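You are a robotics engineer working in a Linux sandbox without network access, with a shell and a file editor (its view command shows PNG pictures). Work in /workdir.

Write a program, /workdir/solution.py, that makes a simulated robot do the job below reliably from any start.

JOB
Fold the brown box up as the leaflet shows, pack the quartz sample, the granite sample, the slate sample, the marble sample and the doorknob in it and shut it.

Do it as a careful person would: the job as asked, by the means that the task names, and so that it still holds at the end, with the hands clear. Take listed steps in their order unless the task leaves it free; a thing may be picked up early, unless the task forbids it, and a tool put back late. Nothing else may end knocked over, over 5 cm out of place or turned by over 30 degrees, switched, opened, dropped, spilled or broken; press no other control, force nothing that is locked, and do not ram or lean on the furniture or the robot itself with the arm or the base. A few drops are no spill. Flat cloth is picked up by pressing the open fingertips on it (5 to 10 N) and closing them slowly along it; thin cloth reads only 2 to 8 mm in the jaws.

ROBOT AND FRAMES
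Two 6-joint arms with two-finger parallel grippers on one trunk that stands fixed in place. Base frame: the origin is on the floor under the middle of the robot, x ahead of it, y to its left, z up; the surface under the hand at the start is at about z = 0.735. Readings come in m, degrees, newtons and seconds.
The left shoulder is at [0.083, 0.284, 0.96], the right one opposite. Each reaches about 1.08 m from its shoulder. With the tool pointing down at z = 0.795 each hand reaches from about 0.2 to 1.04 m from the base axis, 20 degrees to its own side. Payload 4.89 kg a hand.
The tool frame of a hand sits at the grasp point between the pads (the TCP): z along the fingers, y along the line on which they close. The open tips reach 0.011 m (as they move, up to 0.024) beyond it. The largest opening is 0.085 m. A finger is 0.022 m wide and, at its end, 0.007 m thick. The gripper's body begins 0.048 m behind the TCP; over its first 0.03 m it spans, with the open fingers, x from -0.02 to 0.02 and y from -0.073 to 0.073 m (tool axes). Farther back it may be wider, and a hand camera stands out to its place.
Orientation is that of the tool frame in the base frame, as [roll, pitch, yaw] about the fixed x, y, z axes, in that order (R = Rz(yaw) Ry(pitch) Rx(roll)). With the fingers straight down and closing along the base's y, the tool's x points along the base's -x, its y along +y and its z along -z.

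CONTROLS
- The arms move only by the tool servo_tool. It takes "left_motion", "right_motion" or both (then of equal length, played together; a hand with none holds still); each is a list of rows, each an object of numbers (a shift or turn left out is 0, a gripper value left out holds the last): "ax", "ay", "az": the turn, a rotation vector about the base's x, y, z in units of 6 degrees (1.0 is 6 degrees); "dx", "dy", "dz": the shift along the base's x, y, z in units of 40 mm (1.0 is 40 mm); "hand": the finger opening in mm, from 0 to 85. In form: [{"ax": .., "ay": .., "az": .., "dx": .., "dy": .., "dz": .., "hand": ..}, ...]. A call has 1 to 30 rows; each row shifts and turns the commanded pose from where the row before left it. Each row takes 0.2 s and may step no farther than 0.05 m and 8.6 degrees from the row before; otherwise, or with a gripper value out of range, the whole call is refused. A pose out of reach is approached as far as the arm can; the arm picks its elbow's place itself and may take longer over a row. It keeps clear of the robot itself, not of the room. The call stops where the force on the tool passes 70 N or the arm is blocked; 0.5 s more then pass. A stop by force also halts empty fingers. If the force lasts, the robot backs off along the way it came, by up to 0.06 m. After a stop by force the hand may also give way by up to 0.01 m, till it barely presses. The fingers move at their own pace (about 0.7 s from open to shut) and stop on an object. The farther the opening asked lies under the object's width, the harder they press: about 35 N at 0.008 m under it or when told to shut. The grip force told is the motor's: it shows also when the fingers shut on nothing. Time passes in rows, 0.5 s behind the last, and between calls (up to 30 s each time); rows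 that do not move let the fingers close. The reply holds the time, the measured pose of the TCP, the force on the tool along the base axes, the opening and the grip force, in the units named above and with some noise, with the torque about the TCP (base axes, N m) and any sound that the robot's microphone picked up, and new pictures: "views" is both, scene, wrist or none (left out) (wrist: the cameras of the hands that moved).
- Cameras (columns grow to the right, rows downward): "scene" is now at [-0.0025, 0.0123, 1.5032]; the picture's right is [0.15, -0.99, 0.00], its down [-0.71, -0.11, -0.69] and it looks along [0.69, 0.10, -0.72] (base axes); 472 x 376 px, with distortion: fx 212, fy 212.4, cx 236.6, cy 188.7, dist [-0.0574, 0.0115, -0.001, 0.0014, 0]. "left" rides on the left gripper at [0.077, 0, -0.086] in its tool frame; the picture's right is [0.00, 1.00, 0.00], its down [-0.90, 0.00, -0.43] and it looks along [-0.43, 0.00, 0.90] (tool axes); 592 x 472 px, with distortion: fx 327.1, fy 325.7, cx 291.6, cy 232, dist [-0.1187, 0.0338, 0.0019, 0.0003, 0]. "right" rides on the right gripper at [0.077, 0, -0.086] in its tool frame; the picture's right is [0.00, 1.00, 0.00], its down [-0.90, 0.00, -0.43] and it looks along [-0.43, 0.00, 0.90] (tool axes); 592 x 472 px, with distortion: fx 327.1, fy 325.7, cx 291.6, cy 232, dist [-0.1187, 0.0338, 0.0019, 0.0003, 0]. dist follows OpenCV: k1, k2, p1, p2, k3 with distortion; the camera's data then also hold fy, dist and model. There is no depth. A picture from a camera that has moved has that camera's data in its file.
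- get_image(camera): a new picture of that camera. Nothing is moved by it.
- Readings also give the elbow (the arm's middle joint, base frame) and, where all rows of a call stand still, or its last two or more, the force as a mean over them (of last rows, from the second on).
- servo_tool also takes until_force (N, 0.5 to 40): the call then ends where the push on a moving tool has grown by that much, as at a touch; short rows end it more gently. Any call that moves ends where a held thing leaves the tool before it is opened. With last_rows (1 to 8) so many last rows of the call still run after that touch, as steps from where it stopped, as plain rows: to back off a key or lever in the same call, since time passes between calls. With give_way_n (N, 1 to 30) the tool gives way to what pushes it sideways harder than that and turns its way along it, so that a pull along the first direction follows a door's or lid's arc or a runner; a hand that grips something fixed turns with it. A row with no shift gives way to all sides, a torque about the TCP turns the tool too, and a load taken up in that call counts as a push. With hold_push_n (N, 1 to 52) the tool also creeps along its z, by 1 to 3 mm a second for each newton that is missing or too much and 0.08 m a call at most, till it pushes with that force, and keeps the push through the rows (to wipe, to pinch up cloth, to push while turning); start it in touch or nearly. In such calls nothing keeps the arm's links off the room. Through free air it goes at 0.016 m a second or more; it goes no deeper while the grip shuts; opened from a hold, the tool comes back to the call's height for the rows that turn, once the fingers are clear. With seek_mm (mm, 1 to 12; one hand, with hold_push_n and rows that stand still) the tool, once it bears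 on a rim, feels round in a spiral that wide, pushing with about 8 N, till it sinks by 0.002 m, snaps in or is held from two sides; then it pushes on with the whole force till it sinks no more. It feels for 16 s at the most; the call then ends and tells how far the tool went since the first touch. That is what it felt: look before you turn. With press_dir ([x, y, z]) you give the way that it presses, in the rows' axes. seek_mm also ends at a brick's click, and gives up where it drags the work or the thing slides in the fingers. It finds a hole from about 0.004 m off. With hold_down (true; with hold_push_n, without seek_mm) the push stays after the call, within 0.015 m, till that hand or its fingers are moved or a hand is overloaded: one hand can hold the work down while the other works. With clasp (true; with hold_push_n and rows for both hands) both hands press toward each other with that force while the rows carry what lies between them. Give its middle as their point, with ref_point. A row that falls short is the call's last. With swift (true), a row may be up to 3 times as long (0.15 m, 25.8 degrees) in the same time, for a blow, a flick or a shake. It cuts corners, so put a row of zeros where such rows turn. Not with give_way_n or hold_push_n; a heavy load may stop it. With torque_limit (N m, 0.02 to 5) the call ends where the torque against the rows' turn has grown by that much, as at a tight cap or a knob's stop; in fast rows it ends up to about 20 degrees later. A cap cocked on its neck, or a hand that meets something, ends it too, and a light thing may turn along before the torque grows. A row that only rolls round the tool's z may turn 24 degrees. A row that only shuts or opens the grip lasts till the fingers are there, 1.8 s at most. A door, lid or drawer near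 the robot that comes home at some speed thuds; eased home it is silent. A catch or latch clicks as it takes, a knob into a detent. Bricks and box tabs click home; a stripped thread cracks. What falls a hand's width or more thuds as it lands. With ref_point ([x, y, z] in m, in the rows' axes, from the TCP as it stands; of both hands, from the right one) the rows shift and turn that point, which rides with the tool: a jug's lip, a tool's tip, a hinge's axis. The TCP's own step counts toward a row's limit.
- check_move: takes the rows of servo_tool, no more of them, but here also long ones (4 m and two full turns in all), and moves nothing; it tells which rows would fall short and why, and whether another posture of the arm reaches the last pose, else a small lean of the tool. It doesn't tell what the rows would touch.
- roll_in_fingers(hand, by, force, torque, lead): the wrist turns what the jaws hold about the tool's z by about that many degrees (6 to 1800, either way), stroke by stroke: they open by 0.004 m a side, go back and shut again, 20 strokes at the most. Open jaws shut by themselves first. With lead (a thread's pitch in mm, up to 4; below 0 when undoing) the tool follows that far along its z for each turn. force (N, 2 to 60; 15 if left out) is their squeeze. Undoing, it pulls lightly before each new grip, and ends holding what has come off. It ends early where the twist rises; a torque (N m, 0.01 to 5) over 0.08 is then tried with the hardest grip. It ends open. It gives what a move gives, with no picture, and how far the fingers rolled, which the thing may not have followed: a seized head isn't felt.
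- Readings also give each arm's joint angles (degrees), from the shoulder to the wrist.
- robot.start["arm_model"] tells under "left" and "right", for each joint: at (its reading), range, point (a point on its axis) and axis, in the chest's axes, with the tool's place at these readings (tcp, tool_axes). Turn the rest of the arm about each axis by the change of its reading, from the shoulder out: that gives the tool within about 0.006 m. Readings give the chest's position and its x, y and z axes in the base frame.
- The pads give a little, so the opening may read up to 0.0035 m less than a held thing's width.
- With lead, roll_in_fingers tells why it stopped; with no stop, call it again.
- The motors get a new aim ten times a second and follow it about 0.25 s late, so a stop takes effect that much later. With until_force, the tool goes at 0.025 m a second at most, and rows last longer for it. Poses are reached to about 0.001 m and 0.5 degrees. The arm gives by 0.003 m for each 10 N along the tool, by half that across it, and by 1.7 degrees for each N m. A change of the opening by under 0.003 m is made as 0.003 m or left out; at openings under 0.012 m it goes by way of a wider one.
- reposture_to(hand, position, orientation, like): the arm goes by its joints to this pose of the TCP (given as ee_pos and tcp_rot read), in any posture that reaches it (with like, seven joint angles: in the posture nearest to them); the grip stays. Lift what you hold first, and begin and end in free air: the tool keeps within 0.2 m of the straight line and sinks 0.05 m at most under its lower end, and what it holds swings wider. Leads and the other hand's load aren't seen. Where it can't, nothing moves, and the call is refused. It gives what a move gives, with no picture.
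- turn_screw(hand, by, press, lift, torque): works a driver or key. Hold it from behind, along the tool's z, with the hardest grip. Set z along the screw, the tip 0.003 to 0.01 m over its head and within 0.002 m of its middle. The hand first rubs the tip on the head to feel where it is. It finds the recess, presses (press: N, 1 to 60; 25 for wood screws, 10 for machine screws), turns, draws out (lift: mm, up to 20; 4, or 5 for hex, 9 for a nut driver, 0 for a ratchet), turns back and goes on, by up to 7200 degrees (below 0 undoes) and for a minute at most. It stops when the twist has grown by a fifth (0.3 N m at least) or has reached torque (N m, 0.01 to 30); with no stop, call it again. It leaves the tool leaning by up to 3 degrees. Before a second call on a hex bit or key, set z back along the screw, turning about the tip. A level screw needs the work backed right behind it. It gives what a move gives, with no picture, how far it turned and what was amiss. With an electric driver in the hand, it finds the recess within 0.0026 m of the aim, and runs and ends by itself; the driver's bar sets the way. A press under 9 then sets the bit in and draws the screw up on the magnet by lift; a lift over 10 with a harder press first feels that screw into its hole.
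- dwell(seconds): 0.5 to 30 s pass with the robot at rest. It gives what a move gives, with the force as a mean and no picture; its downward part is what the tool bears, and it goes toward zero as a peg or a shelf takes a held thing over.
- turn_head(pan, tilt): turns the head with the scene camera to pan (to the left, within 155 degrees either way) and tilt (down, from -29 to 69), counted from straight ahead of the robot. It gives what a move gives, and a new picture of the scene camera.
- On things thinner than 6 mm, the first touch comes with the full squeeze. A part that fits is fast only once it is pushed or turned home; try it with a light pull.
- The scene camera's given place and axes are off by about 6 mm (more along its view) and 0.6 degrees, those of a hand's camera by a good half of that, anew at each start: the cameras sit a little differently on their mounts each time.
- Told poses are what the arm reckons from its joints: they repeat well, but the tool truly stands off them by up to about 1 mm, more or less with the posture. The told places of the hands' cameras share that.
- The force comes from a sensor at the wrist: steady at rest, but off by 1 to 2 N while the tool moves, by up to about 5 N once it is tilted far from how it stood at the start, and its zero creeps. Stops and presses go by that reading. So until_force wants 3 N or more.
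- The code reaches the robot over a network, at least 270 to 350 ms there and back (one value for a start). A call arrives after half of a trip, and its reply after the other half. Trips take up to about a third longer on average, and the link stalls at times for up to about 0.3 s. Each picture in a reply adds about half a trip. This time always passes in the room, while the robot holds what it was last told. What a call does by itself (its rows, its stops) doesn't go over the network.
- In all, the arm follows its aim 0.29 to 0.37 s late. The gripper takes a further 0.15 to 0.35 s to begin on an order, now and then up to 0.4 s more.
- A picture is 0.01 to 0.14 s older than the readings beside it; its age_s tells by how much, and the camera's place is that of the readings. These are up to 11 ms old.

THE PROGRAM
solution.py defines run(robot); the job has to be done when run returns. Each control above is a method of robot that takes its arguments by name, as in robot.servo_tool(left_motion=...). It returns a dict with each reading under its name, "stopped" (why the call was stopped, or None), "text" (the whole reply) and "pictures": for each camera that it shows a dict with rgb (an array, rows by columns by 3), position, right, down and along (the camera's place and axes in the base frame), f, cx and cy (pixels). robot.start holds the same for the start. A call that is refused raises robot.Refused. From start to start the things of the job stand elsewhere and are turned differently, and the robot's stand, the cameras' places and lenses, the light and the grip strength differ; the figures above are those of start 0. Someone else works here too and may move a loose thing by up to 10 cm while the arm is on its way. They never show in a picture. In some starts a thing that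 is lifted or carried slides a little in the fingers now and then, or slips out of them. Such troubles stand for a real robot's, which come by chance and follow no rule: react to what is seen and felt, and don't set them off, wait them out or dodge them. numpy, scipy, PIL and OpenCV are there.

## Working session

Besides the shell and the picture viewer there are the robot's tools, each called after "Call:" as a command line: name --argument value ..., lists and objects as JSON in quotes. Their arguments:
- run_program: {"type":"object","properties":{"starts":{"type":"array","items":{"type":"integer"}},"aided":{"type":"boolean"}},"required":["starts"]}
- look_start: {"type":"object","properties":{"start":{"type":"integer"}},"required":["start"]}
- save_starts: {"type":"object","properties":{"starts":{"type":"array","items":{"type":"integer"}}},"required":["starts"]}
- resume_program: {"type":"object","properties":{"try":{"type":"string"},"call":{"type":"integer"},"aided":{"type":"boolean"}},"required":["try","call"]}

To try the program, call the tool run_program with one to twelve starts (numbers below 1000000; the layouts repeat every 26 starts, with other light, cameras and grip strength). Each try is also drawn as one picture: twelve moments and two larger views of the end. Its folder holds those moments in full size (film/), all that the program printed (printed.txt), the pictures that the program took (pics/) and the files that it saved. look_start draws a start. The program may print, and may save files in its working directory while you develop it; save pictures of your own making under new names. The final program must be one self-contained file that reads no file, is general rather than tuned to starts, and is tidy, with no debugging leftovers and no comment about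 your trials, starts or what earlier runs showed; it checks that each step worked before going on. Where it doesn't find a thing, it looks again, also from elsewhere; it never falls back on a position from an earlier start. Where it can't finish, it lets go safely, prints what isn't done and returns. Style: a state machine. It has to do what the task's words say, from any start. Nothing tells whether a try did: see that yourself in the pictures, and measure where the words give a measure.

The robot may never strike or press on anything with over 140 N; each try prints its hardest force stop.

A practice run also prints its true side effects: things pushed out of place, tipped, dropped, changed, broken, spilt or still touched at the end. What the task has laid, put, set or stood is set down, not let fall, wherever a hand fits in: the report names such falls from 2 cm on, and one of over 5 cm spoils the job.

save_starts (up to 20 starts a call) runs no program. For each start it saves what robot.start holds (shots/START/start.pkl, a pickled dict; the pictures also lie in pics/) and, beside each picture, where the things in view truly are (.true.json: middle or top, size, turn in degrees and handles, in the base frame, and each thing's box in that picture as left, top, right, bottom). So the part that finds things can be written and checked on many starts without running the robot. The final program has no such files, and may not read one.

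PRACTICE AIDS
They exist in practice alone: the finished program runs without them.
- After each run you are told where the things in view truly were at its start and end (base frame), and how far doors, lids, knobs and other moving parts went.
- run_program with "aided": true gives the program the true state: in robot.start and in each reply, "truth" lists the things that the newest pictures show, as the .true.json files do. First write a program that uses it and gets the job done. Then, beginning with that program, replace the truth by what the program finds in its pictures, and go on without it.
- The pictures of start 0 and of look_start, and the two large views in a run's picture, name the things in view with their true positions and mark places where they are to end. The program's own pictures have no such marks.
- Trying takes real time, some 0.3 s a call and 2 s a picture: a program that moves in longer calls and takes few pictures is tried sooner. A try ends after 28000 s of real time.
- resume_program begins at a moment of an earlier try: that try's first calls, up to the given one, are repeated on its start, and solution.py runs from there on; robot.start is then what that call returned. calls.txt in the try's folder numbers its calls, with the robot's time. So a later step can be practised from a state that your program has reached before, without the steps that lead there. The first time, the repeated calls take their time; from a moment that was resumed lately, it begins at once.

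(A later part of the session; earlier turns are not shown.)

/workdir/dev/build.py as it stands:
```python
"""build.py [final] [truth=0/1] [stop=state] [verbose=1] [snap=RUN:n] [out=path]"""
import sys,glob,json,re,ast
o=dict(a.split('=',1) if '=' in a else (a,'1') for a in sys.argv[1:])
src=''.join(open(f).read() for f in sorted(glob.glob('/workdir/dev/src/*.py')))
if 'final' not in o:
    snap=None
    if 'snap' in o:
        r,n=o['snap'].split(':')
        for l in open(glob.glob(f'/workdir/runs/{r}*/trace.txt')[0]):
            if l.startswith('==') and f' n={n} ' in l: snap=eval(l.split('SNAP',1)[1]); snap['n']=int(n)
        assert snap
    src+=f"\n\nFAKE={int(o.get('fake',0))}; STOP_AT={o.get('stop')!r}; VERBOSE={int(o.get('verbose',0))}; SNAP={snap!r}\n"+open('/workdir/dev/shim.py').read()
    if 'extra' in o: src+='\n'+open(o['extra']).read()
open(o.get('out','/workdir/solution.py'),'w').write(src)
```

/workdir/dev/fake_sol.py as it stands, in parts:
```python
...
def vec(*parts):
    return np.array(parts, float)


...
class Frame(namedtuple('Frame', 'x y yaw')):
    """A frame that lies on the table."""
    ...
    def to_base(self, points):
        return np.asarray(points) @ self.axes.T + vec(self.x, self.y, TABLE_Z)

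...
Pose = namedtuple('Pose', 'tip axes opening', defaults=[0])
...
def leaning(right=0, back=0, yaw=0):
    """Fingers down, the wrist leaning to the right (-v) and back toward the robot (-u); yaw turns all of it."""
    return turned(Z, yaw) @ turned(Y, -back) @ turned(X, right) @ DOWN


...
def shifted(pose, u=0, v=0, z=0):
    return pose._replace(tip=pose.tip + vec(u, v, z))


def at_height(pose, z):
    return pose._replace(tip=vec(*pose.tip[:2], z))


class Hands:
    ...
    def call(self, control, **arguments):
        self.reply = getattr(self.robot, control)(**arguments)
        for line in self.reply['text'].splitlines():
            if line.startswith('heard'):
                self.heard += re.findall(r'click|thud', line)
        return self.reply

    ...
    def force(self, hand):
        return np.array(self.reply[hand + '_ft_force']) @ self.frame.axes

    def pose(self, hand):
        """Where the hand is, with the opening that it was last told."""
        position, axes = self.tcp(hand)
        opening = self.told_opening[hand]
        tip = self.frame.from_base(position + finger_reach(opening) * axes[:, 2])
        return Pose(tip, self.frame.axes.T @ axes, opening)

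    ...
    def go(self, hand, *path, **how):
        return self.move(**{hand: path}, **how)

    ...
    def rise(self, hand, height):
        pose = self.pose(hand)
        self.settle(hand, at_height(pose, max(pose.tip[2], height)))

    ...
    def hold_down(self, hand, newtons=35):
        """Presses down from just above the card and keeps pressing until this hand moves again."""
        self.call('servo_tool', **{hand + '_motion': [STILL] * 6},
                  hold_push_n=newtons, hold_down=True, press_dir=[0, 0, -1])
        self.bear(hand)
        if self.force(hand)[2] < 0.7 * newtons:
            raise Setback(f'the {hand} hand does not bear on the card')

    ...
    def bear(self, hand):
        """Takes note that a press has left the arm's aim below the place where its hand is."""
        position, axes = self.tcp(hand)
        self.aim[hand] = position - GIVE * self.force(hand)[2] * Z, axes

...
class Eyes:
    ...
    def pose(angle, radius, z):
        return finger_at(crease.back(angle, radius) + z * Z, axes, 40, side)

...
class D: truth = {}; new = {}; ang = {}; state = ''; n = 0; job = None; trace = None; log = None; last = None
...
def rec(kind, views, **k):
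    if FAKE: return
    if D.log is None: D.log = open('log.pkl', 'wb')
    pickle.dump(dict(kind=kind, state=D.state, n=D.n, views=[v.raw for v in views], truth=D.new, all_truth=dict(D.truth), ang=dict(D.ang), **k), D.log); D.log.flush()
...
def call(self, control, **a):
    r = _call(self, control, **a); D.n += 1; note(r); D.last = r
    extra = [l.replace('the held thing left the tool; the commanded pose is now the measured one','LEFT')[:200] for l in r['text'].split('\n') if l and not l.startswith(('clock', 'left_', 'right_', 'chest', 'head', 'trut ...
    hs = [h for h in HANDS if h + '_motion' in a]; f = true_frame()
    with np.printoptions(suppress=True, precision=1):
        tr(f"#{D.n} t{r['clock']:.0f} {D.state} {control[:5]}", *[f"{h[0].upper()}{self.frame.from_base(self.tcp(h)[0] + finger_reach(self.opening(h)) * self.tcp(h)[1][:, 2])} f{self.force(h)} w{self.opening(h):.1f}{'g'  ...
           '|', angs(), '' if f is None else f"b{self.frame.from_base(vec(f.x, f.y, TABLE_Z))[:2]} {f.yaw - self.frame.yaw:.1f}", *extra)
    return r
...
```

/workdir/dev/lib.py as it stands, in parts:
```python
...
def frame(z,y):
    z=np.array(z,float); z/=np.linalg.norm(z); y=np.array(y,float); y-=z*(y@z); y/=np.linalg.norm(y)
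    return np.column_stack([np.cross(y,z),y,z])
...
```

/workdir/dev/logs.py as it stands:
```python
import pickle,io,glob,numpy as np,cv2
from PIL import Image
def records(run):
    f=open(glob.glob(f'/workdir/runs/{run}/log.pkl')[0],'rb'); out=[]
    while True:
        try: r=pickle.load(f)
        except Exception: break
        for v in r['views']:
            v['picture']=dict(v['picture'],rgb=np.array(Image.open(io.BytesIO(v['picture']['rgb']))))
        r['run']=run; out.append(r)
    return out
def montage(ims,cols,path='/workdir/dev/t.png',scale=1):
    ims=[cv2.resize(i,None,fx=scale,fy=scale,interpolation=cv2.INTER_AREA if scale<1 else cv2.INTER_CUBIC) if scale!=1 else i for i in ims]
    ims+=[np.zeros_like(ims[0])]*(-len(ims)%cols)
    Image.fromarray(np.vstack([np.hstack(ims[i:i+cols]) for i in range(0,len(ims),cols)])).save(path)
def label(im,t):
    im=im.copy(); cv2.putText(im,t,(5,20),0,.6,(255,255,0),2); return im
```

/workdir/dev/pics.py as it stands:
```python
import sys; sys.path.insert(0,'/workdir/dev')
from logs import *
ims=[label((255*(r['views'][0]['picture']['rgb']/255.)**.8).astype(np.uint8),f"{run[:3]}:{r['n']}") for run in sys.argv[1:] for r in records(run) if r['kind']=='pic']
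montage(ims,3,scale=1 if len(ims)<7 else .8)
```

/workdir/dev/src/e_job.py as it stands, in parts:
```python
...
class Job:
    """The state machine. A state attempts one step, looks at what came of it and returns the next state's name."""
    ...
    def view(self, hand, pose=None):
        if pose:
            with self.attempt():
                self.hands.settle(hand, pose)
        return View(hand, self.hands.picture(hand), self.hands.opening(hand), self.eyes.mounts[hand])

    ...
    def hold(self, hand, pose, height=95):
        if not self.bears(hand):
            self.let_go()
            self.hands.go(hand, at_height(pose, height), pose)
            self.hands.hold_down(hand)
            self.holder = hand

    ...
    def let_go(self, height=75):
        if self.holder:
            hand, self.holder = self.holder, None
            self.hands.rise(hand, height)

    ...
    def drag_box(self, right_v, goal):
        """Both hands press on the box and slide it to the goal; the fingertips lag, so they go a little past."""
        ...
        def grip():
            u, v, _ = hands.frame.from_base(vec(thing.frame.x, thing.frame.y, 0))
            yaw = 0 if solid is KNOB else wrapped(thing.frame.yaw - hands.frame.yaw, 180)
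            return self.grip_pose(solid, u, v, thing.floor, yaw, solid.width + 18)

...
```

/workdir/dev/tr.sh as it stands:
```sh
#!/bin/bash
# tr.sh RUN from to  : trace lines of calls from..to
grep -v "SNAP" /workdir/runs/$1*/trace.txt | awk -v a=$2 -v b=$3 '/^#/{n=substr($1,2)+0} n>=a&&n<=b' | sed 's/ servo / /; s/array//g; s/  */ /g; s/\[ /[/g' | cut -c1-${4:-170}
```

View /workdir/dev/t.png

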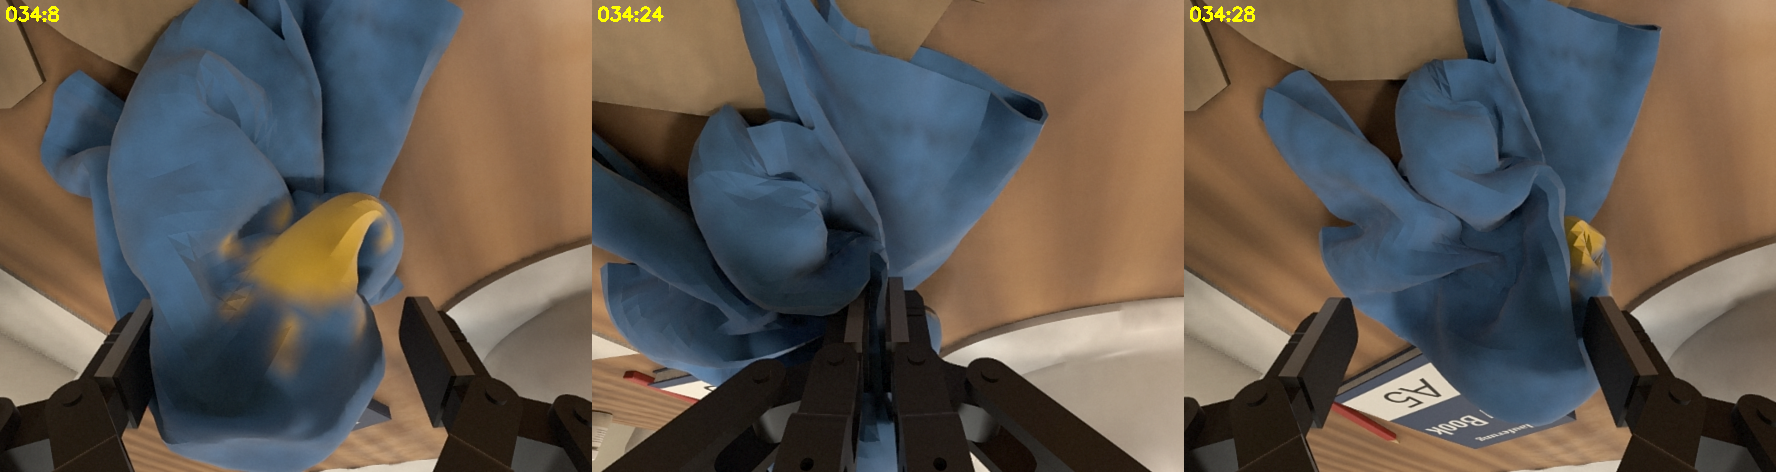

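```bash
cd /workdir; cat > dev/x1.py <<'E'
def free_blank(self):
    D.state='free_blank'; hands=self.hands
    def snap(p=None,h='left'):
        v=self.view(h,p); rec('pic',[v])
    look=Pose(vec(165,230,115),leaning(back=8),85)
    snap(look)
    self.hold('right', Pose(vec(-50, 60, 9), leaning(back=40, yaw=50), 80))
    p=Pose(vec(92,250,70),leaning(back=20,yaw=10),56)
    hands.go('left',p)
    hands.go('left', at_height(p, 3), touch=5)
    hands.hold_down('left',8)
    hands.call('servo_tool',left_motion=[{'hand':float(w)} for w in (48,40,32,24,16,0,0,0,0)],hold_push_n=8,press_dir=[0,0,-1])
    hands.told_opening['left']=0; hands.bear('left')
    p=shifted(hands.pose('left'),z=2)
    for k in range(1,10):
        hands.go('left',shifted(p,u=10*k,v=4*k,z=min(k*4,25)),step=4,rest=3,carrying=True)
        if k in (3,6,9): snap()
    hands.grip('left',40)
    hands.rise('left',90)
    snap(look)
    self.let_go()
    self.drag_box(-105, Frame(*hands.frame.to_base(-35 * X)[:2], hands.frame.yaw))
    snap(shifted(look,u=20))
    raise Stop
Job.free_blank=free_blank
E
python3 dev/build.py snap=033_start24:6 extra=dev/x1.py
```

```text
(no output)
```

Call:
resume_program --try "033_start24" --call 6 --aided true

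```text
start 24: the program ran to its end; ended at 72 s after 23 calls; force stops 1, the hardest at 70 N; side effects: none; picture: runs/035_start24/film.png
truly, at the start (base frame, m): brown box middle [0.698, 0.205, 0.737], turned -31.0 degrees; quartz sample middle [0.647, -0.171, 0.753], turned -82.0 degrees; brown box inside top [0.698, 0.206, 0.738], turned -31.0 degrees; granite sample middle [0.637, -0.104, 0.753], turned -82.0 degrees; slate sample middle [0.732, -0.159, 0.753], turned -82.0 degrees; marble sample middle [0.722, -0.091, 0.753], turned -82.0 degrees; doorknob middle [0.802, -0.114, 0.754], turned -82.0 degrees; brown box left front ear middle [0.556, 0.163, 0.737], turned to 0.0 degrees (shut 90.0, open 0.0); brown box left side middle [0.611, 0.256, 0.737], turned to 0.1 degrees (shut 90.0, open 0.0); blue swatch board middle [0.721, -0.126, 0.739], turned -82.0 degrees; brown box front wall middle [0.644, 0.114, 0.737], turned to -0.0 degrees (shut 90.0, open 0.0); brown box wall top middle [0.63, 0.09, 0.737], turned to 0.0 degrees (shut 90.0, open 0.0); brown box inner wall middle [0.616, 0.067, 0.737], turned to 0.0 degrees (shut 90.0, open 0.0); brown box left back ear middle [0.665, 0.346, 0.737], turned to 0.0 degrees (shut 90.0, open 0.0); brown box back wall middle [0.751, 0.296, 0.737], turned to 0.5 degrees (shut 90.0, open 0.0); brown box right front ear middle [0.73, 0.061, 0.737], turned to -0.0 degrees (shut 90.0, open 0.0)
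truly, at the end (base frame, m): brown box middle [0.727, 0.214, 0.737], turned -42.0 degrees; brown box inside top [0.728, 0.215, 0.738], turned -42.0 degrees; small blue t-shirt middle [1.006, 0.292, 0.766], its own corners (two of the hem, then the upper outer ends) [[0.895, 0.263, 0.748], [0.97, 0.252, 0.736], [1.045, 0.208, 0.736], [0.984, 0.391, 0.748]], the middle of its top edge [1.105, 0.301, 0.748], 21% lying open; brown box left side middle [0.653, 0.281, 0.737], turned to 0.1 degrees (shut 90.0, open 0.0); brown box right lid wing middle [0.935, 0.308, 0.74], turned to -1.3 degrees (shut 90.0, open 0.0); brown box lid flap middle [0.93, 0.438, 0.743], turned to -0.0 degrees (shut 90.0, open 0.0); brown box left back ear middle [0.723, 0.359, 0.738], turned to 1.2 degrees (shut 90.0, open 0.0); brown box lid middle [0.865, 0.367, 0.74], turned to 0.7 degrees (shut 90.0, open 0.0); brown box back wall middle [0.798, 0.292, 0.738], turned to 0.8 degrees (shut 90.0, open 0.0); brown box left front ear middle [0.581, 0.202, 0.737], turned to 0.9 degrees (shut 90.0, open 0.0); brown box front wall middle [0.656, 0.135, 0.737], turned to 0.6 degrees (shut 90.0, open 0.0); brown box right back ear middle [0.872, 0.225, 0.737], turned to 0.2 degrees (shut 90.0, open 0.0); brown box wall top middle [0.638, 0.115, 0.737], turned to -0.0 degrees (shut 90.0, open 0.0); brown box right side middle [0.802, 0.146, 0.737], turned to 0.2 degrees (shut 90.0, open 0.0); brown box left lid wing middle [0.8, 0.43, 0.74], turned to -0.0 degrees (shut 90.0, open 0.0); brown box inner wall middle [0.62, 0.095, 0.737], turned to -0.0 degrees (shut 90.0, open 0.0)
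truly, parts that move: brown box left front ear turns from 90 (shut) to 0 (open) degrees: 0 at the start, 0 to 0.9 on the way, 0.9 at the end; brown box left side turns from 90 (shut) to 0 (open) degrees: 0.1 at the start, 0 to 0.2 on the way, 0.1 at the end; brown box front wall turns from 90 (shut) to 0 (open) degrees: -0 at the start, -0 to 0.8 on the way, 0.6 at the end; brown box wall top turns from 90 (shut) to 0 (open) degrees: 0 at the start, 0 to 0 on the way, -0 at the end; brown box inner wall turns from 90 (shut) to 0 (open) degrees: 0 at the start, 0 to 0 on the way, -0 at the end; brown box left back ear turns from 90 (shut) to 0 (open) degrees: 0 at the start, 0 to 1.3 on the way, 1.2 at the end; brown box back wall turns from 90 (shut) to 0 (open) degrees: 0.5 at the start, 0.1 to 5.8 on the way, 0.8 at the end; brown box right front ear turns from 90 (shut) to 0 (open) degrees: -0 at the start, -0 to -0 on the way, -0 at the end
Could not free_blank: stopped in row 5 (right hand): the force on the tool passed its limit at 70 N (the readings are from after the stop); the commanded pose is now the measured one.
Not done: free_blank; place_blank; calibrate; fold_far_side; fold_near_side; fold_front_ears; square_sides; raise_front; roll_front; lock_front; shift_box; fold_back_ears; raise_back; hold_lid; fold_wings; fold_flap; free_lid; pack; swing_lid; shut_lid; slide_back.
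END t72 n29  {}
```

```bash
cd /workdir; dev/tr.sh 035_start24 12 29 130; python3 dev/pics.py 035_start24
```

```text
#12 t30 free_blank L[92.7 250.1 9.5] f[-0.6 0.1 0.9] w56.4 | b[-4.3 3.8] -0.2 stopped in row 2 (left hand): the force on the tool 
#13 t32 free_blank L[92.4 249.8 8.6] f[-0.5 0.4 7.7] w56.8 | b[-4.3 3.8] -0.2
#14 t41 free_blank L[94.7 249.1 8.4] f[-0.4 -2.8 8.4] w4.4g | b[-4.4 4.1] -0.1
#15 t43 free_blank L[100.9 252.5 12.1] f[-8.9 -4.8 -1.1] w4.1g | b[-4. 4.1] -0.5
#16 t46 free_blank L[109.2 254.6 14.4] f[-13.7 -9.1 -2.3] w4.1g | b[-3.3 4.7] -1.9
#17 t48 free_blank L[118.7 257.2 17.3] f[-15.7 -13.5 -2.8] w4.1g | b[-2.2 5.5] -3.7
#18 picture x1 left | 
#19 t51 free_blank L[129. 262.6 21.2] f[-15.4 -10.7 -2.5] w4.1g | fw=-3 B=4 b[-1.5 5.8] -4.7
#20 t54 free_blank L[138.4 263.9 23.6] f[-18.5 -15.9 -3.4] w4.1g | fw=-4 B=5 b[-0.6 5.7] -6.6
#21 t56 free_blank L[149.2 269.3 27.8] f[-16.5 -14. -4. ] w4.1g | B=6 b[4.2 11.9] -8.8
#22 picture x1 left | B=6
#23 t60 free_blank L[160. 273.5 29.6] f[-14.7 -12.9 -3.5] w4.1g | B=6 b[8.3 16.9] -10.8
#24 t62 free_blank L[168.6 277. 28.1] f[-0.2 0.7 -0.7] w4.1g | B=5 b[17.9 27.6] -11.3 stops so far: 1, the hardest at 70 N stopped
#25 t63 free_blank L[168.6 276.4 23. ] f[-0.3 0.5 -0.9] w4.1g | b[16.8 26.9] -11.5 stops so far: 1, the hardest at 70 N stopped in
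#26 t66 free_blank L[168.8 276.9 11.1] f[0.4 0.6 0.4] w4.1g | b[16.5 26.4] -11.6 stops so far: 1, the hardest at 70 N stopped in r
#27 t68 free_blank L[168. 276.3 11.3] f[0. 0.6 -0.3] w13.9 | b[16.3 26.3] -11.8 stops so far: 1, the hardest at 70 N
#28 t70 free_blank L[167.4 275.5 110.4] f[-0.5 0.3 -0.8] w13.9 | b[16.5 26.5] -11.7 stops so far: 1, the hardest at 70 N
#29 t72 free_blank R[-40.3 68.5 127.6] f[-1.4 -0.4 0. ] w79.6 | b[16.5 26.3] -11.8 stops so far: 1, the hardest at 70 N
PRINT Could not free_blank: stopped in row 5 (right hand): the force on the tool passed its limit at 70 N (the readings are from a
PRINT Not done: free_blank; place_blank; calibrate; fold_far_side; fold_near_side; fold_front_ears; square_sides; raise_front; rol
PRINT END t72 n29 {}
```

View /workdir/dev/t.png

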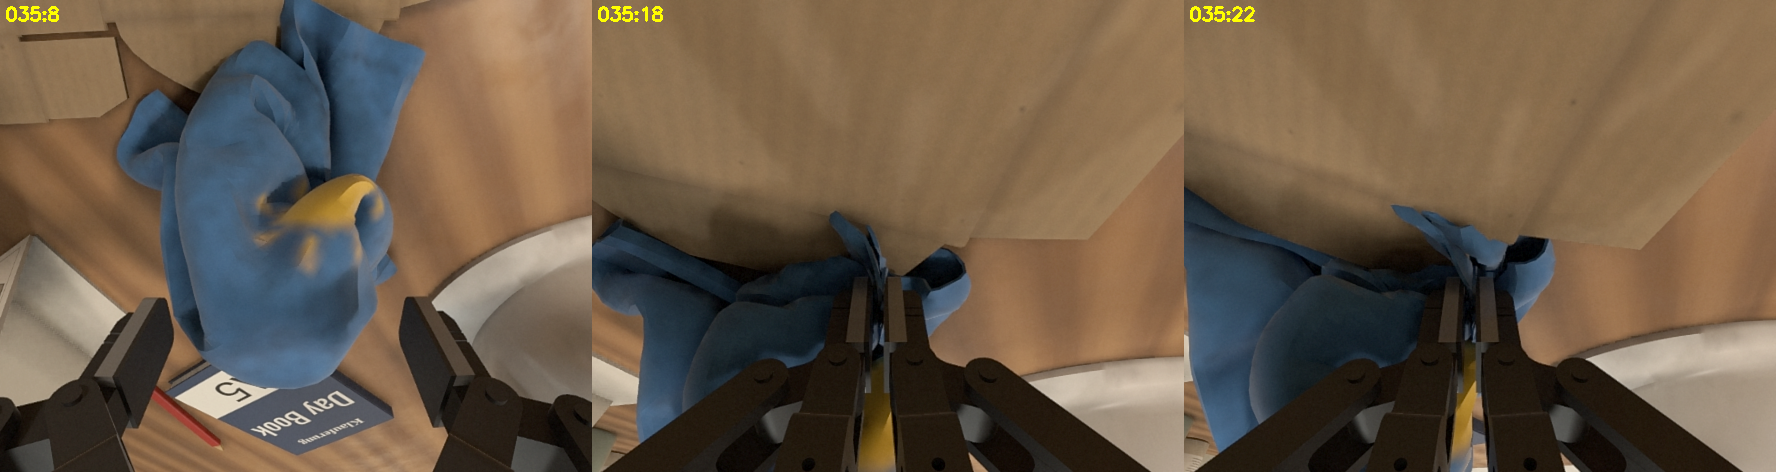

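```bash
cd /workdir; cat > dev/x1.py <<'E'
def free_blank(self):
    D.state='free_blank'; hands=self.hands
    def snap(p=None,h='left'):
        v=self.view(h,p); rec('pic',[v])
    look=Pose(vec(120,235,45),leaning(back=8),85)
    snap(look)
    self.hold('right', Pose(vec(-30, 60, 9), leaning(back=40, yaw=50), 80))
    p=Pose(vec(84,245,70),leaning(back=20,yaw=10),50)
    hands.go('left',p)
    hands.go('left', at_height(p, 3), touch=5)
    hands.hold_down('left',8)
    hands.call('servo_tool',left_motion=[{'hand':float(w)} for w in (40,30,20,0,0,0,0)],hold_push_n=8,press_dir=[0,0,-1])
    hands.told_opening['left']=0; hands.bear('left')
    p=shifted(hands.pose('left'),z=3)
    for k in range(1,9):
        hands.go('left',shifted(p,u=-min(5*k,12),v=10*k,z=min(k,5)),step=4,rest=3,carrying=True)
        if k in (2,4,6,8): snap()
        if np.linalg.norm(hands.force('left'))>32: break
    hands.grip('left',40)
    hands.rise('left',90)
    snap(shifted(look,v=20,z=30))
    raise Stop
Job.free_blank=free_blank
E
python3 dev/build.py snap=033_start24:6 extra=dev/x1.py
```

```text
(no output)
```

Call:
resume_program --try "033_start24" --call 6 --aided true

```text
start 24: the program ran to its end; ended at 65 s after 24 calls; force stops 1, the hardest at 138 N; side effects: sample box is still touched; child tee is still touched; picture: runs/036_start24/film.png
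truly, at the start (base frame, m): brown box middle [0.698, 0.205, 0.737], turned -31.0 degrees; quartz sample middle [0.647, -0.171, 0.753], turned -82.0 degrees; brown box inside top [0.698, 0.206, 0.738], turned -31.0 degrees; granite sample middle [0.637, -0.104, 0.753], turned -82.0 degrees; slate sample middle [0.732, -0.159, 0.753], turned -82.0 degrees; marble sample middle [0.722, -0.091, 0.753], turned -82.0 degrees; doorknob middle [0.802, -0.114, 0.754], turned -82.0 degrees; brown box left front ear middle [0.556, 0.163, 0.737], turned to 0.0 degrees (shut 90.0, open 0.0); brown box left side middle [0.611, 0.256, 0.737], turned to 0.1 degrees (shut 90.0, open 0.0); blue swatch board middle [0.721, -0.126, 0.739], turned -82.0 degrees; brown box front wall middle [0.644, 0.114, 0.737], turned to -0.0 degrees (shut 90.0, open 0.0); brown box wall top middle [0.63, 0.09, 0.737], turned to 0.0 degrees (shut 90.0, open 0.0); brown box inner wall middle [0.616, 0.067, 0.737], turned to 0.0 degrees (shut 90.0, open 0.0); brown box left back ear middle [0.665, 0.346, 0.737], turned to 0.0 degrees (shut 90.0, open 0.0); brown box back wall middle [0.751, 0.296, 0.737], turned to 0.5 degrees (shut 90.0, open 0.0); brown box right front ear middle [0.73, 0.061, 0.737], turned to -0.0 degrees (shut 90.0, open 0.0)
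truly, at the end (base frame, m): brown box middle [0.702, 0.21, 0.736], turned -30.0 degrees; brown box inside top [0.703, 0.211, 0.738], turned -30.0 degrees; doorknob middle [0.802, -0.114, 0.754], turned -82.0 degrees; brown box back wall middle [0.754, 0.301, 0.737], turned to 1.5 degrees (shut 90.0, open 0.0); small blue t-shirt middle [0.965, 0.308, 0.767], its own corners (two of the hem, then the upper outer ends) [[0.869, 0.283, 0.742], [0.956, 0.264, 0.737], [1.036, 0.234, 0.736], [0.935, 0.412, 0.736]], the middle of its top edge [1.058, 0.343, 0.748], 23% lying open; brown box left side middle [0.614, 0.259, 0.737], turned to 0.6 degrees (shut 90.0, open 0.0); brown box left back ear middle [0.667, 0.351, 0.737], turned to 1.2 degrees (shut 90.0, open 0.0); brown box right lid wing middle [0.884, 0.347, 0.739], turned to 0.4 degrees (shut 90.0, open 0.0); brown box right side middle [0.789, 0.16, 0.737], turned to 0.6 degrees (shut 90.0, open 0.0); brown box right back ear middle [0.841, 0.251, 0.737], turned to 0.6 degrees (shut 90.0, open 0.0); brown box lid middle [0.804, 0.389, 0.739], turned to -0.8 degrees (shut 90.0, open 0.0); brown box lid flap middle [0.851, 0.472, 0.74], turned to 1.2 degrees (shut 90.0, open 0.0); brown box left lid wing middle [0.727, 0.436, 0.739], turned to -0.1 degrees (shut 90.0, open 0.0); brown box inner wall middle [0.622, 0.07, 0.737], turned to -0.0 degrees (shut 90.0, open 0.0); hard hat middle [1.2, 0.47, 0.805], turned -20.0 degrees; day book cover middle [1.18, 0.18, 0.748], turned to -0.0 degrees (shut 0.0, open 180.0)
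truly, parts that move: brown box left front ear turns from 90 (shut) to 0 (open) degrees: 0 at the start, 0 to 0 on the way, 0 at the end; brown box left side turns from 90 (shut) to 0 (open) degrees: 0.1 at the start, 0.1 to 0.6 on the way, 0.6 at the end; brown box front wall turns from 90 (shut) to 0 (open) degrees: -0 at the start, -0 to 0.3 on the way, 0.3 at the end; brown box wall top turns from 90 (shut) to 0 (open) degrees: 0 at the start, 0 to 0 on the way, 0 at the end; brown box inner wall turns from 90 (shut) to 0 (open) degrees: 0 at the start, 0 to 0 on the way, -0 at the end; brown box left back ear turns from 90 (shut) to 0 (open) degrees: 0 at the start, 0 to 1.2 on the way, 1.2 at the end; brown box back wall turns from 90 (shut) to 0 (open) degrees: 0.5 at the start, 0.3 to 1.7 on the way, 1.5 at the end; brown box right front ear turns from 90 (shut) to 0 (open) degrees: -0 at the start, -0 to -0 on the way, -0 at the end
END t64 n30  {}
```

```bash
cd /workdir; dev/tr.sh 036_start24 12 29 130; python3 dev/pics.py 036_start24
```

```text
#12 t30 free_blank L[85.1 245.4 8. ] f[-0.4 0.3 1.2] w50.3 | b[-4.3 3.8] -0.2 stopped in row 2 (left hand): the force on the tool 
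#13 t32 free_blank L[85. 245.2 7.6] f[-0.4 0.7 7.3] w50.8 | b[-4.3 3.8] -0.2
#14 t34 free_blank L[87. 246.3 8.9] f[-1. 0.1 0.8] w19.2 | b[-4.3 6.5] -1.2 stops so far: 1, the hardest at 138 N stopped in row 3
#15 t38 free_blank L[81.8 255.7 14.1] f[0.1 -0.2 -1. ] w19.2 | b[-3.3 8.6] -0.5 stops so far: 1, the hardest at 138 N
#16 t40 free_blank L[76.6 265.2 14.9] f[0.1 -1.9 -0.6] w19.6 | b[-3.8 10. ] 0.5 stops so far: 1, the hardest at 138 N
#17 picture x1 left | 
#18 t44 free_blank L[75.1 275.3 15.4] f[-0. -0.1 -0.9] w19.2 | b[-3.8 10. ] 0.5 stops so far: 1, the hardest at 138 N
#19 t46 free_blank L[74.9 285.7 16.8] f[-0.7 -0.2 -1. ] w19.2 | b[-3.8 10. ] 0.5 stops so far: 1, the hardest at 138 N
#20 picture x1 left | 
#21 t49 free_blank L[74.7 295.6 18. ] f[0.2 0.5 -1.3] w19.2 | b[-3.6 9.9] 0.6 stops so far: 1, the hardest at 138 N
#22 t51 free_blank L[74.6 305.5 17.5] f[-1. 0.3 -1. ] w19.2 | b[-3.6 9.9] 0.6 stops so far: 1, the hardest at 138 N
#23 picture x1 left | 
#24 t55 free_blank L[74.6 315.5 17.9] f[-0.5 0.1 -1.2] w19.2 | b[-3.6 9.9] 0.6 stops so far: 1, the hardest at 138 N
#25 t57 free_blank L[75.3 325.4 17.2] f[-0.3 0.2 -1.4] w19.2 | b[-3.5 10. ] 0.6 stops so far: 1, the hardest at 138 N
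#26 picture x1 left | 
#27 t60 free_blank L[74.7 325.3 19.1] f[-0.3 0.2 -1.4] w40.5 | b[-3.4 9.9] 0.6 stops so far: 1, the hardest at 138 N
#28 t62 free_blank L[74.5 325. 90.8] f[-0.4 0.3 -1.4] w40.5 | b[-3.5 9.9] 0.6 stops so far: 1, the hardest at 138 N
#29 t64 free_blank L[119.6 254.6 75.7] f[-0.7 0.4 0.1] w85.2 | b[-3.5 9.9] 0.6 stops so far: 1, the hardest at 138 N
```

View /workdir/dev/t.png

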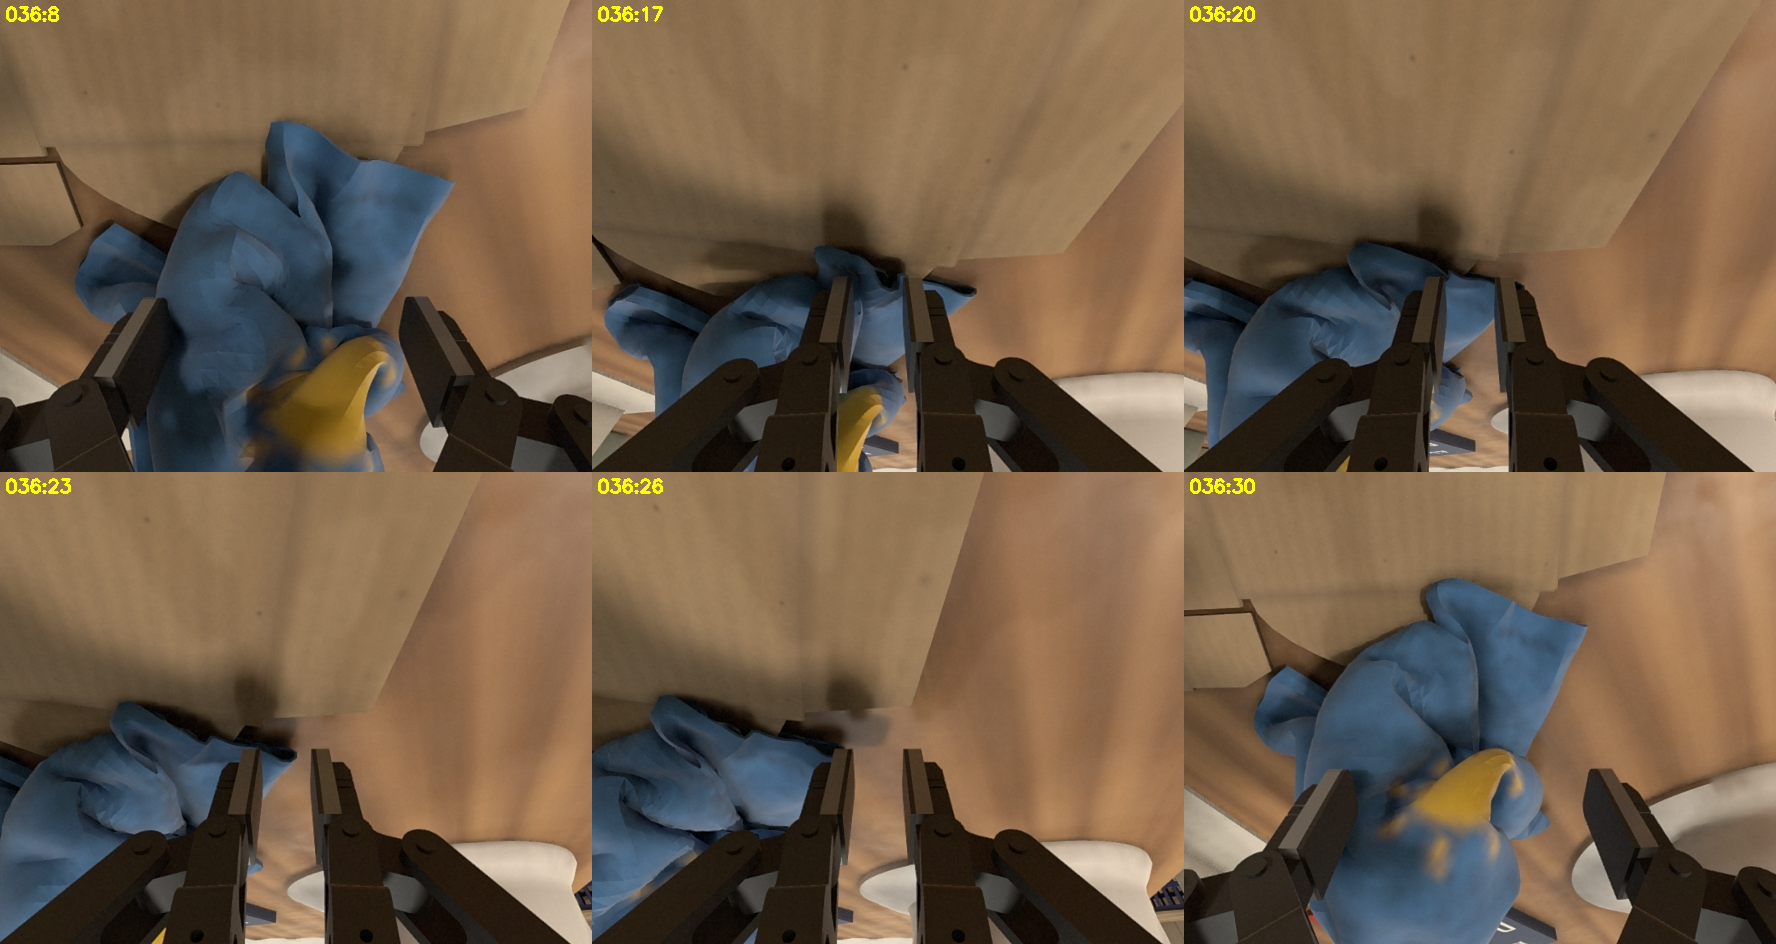

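```bash
cd /workdir; python3 dev/build.py
```

```text
(no output)
```

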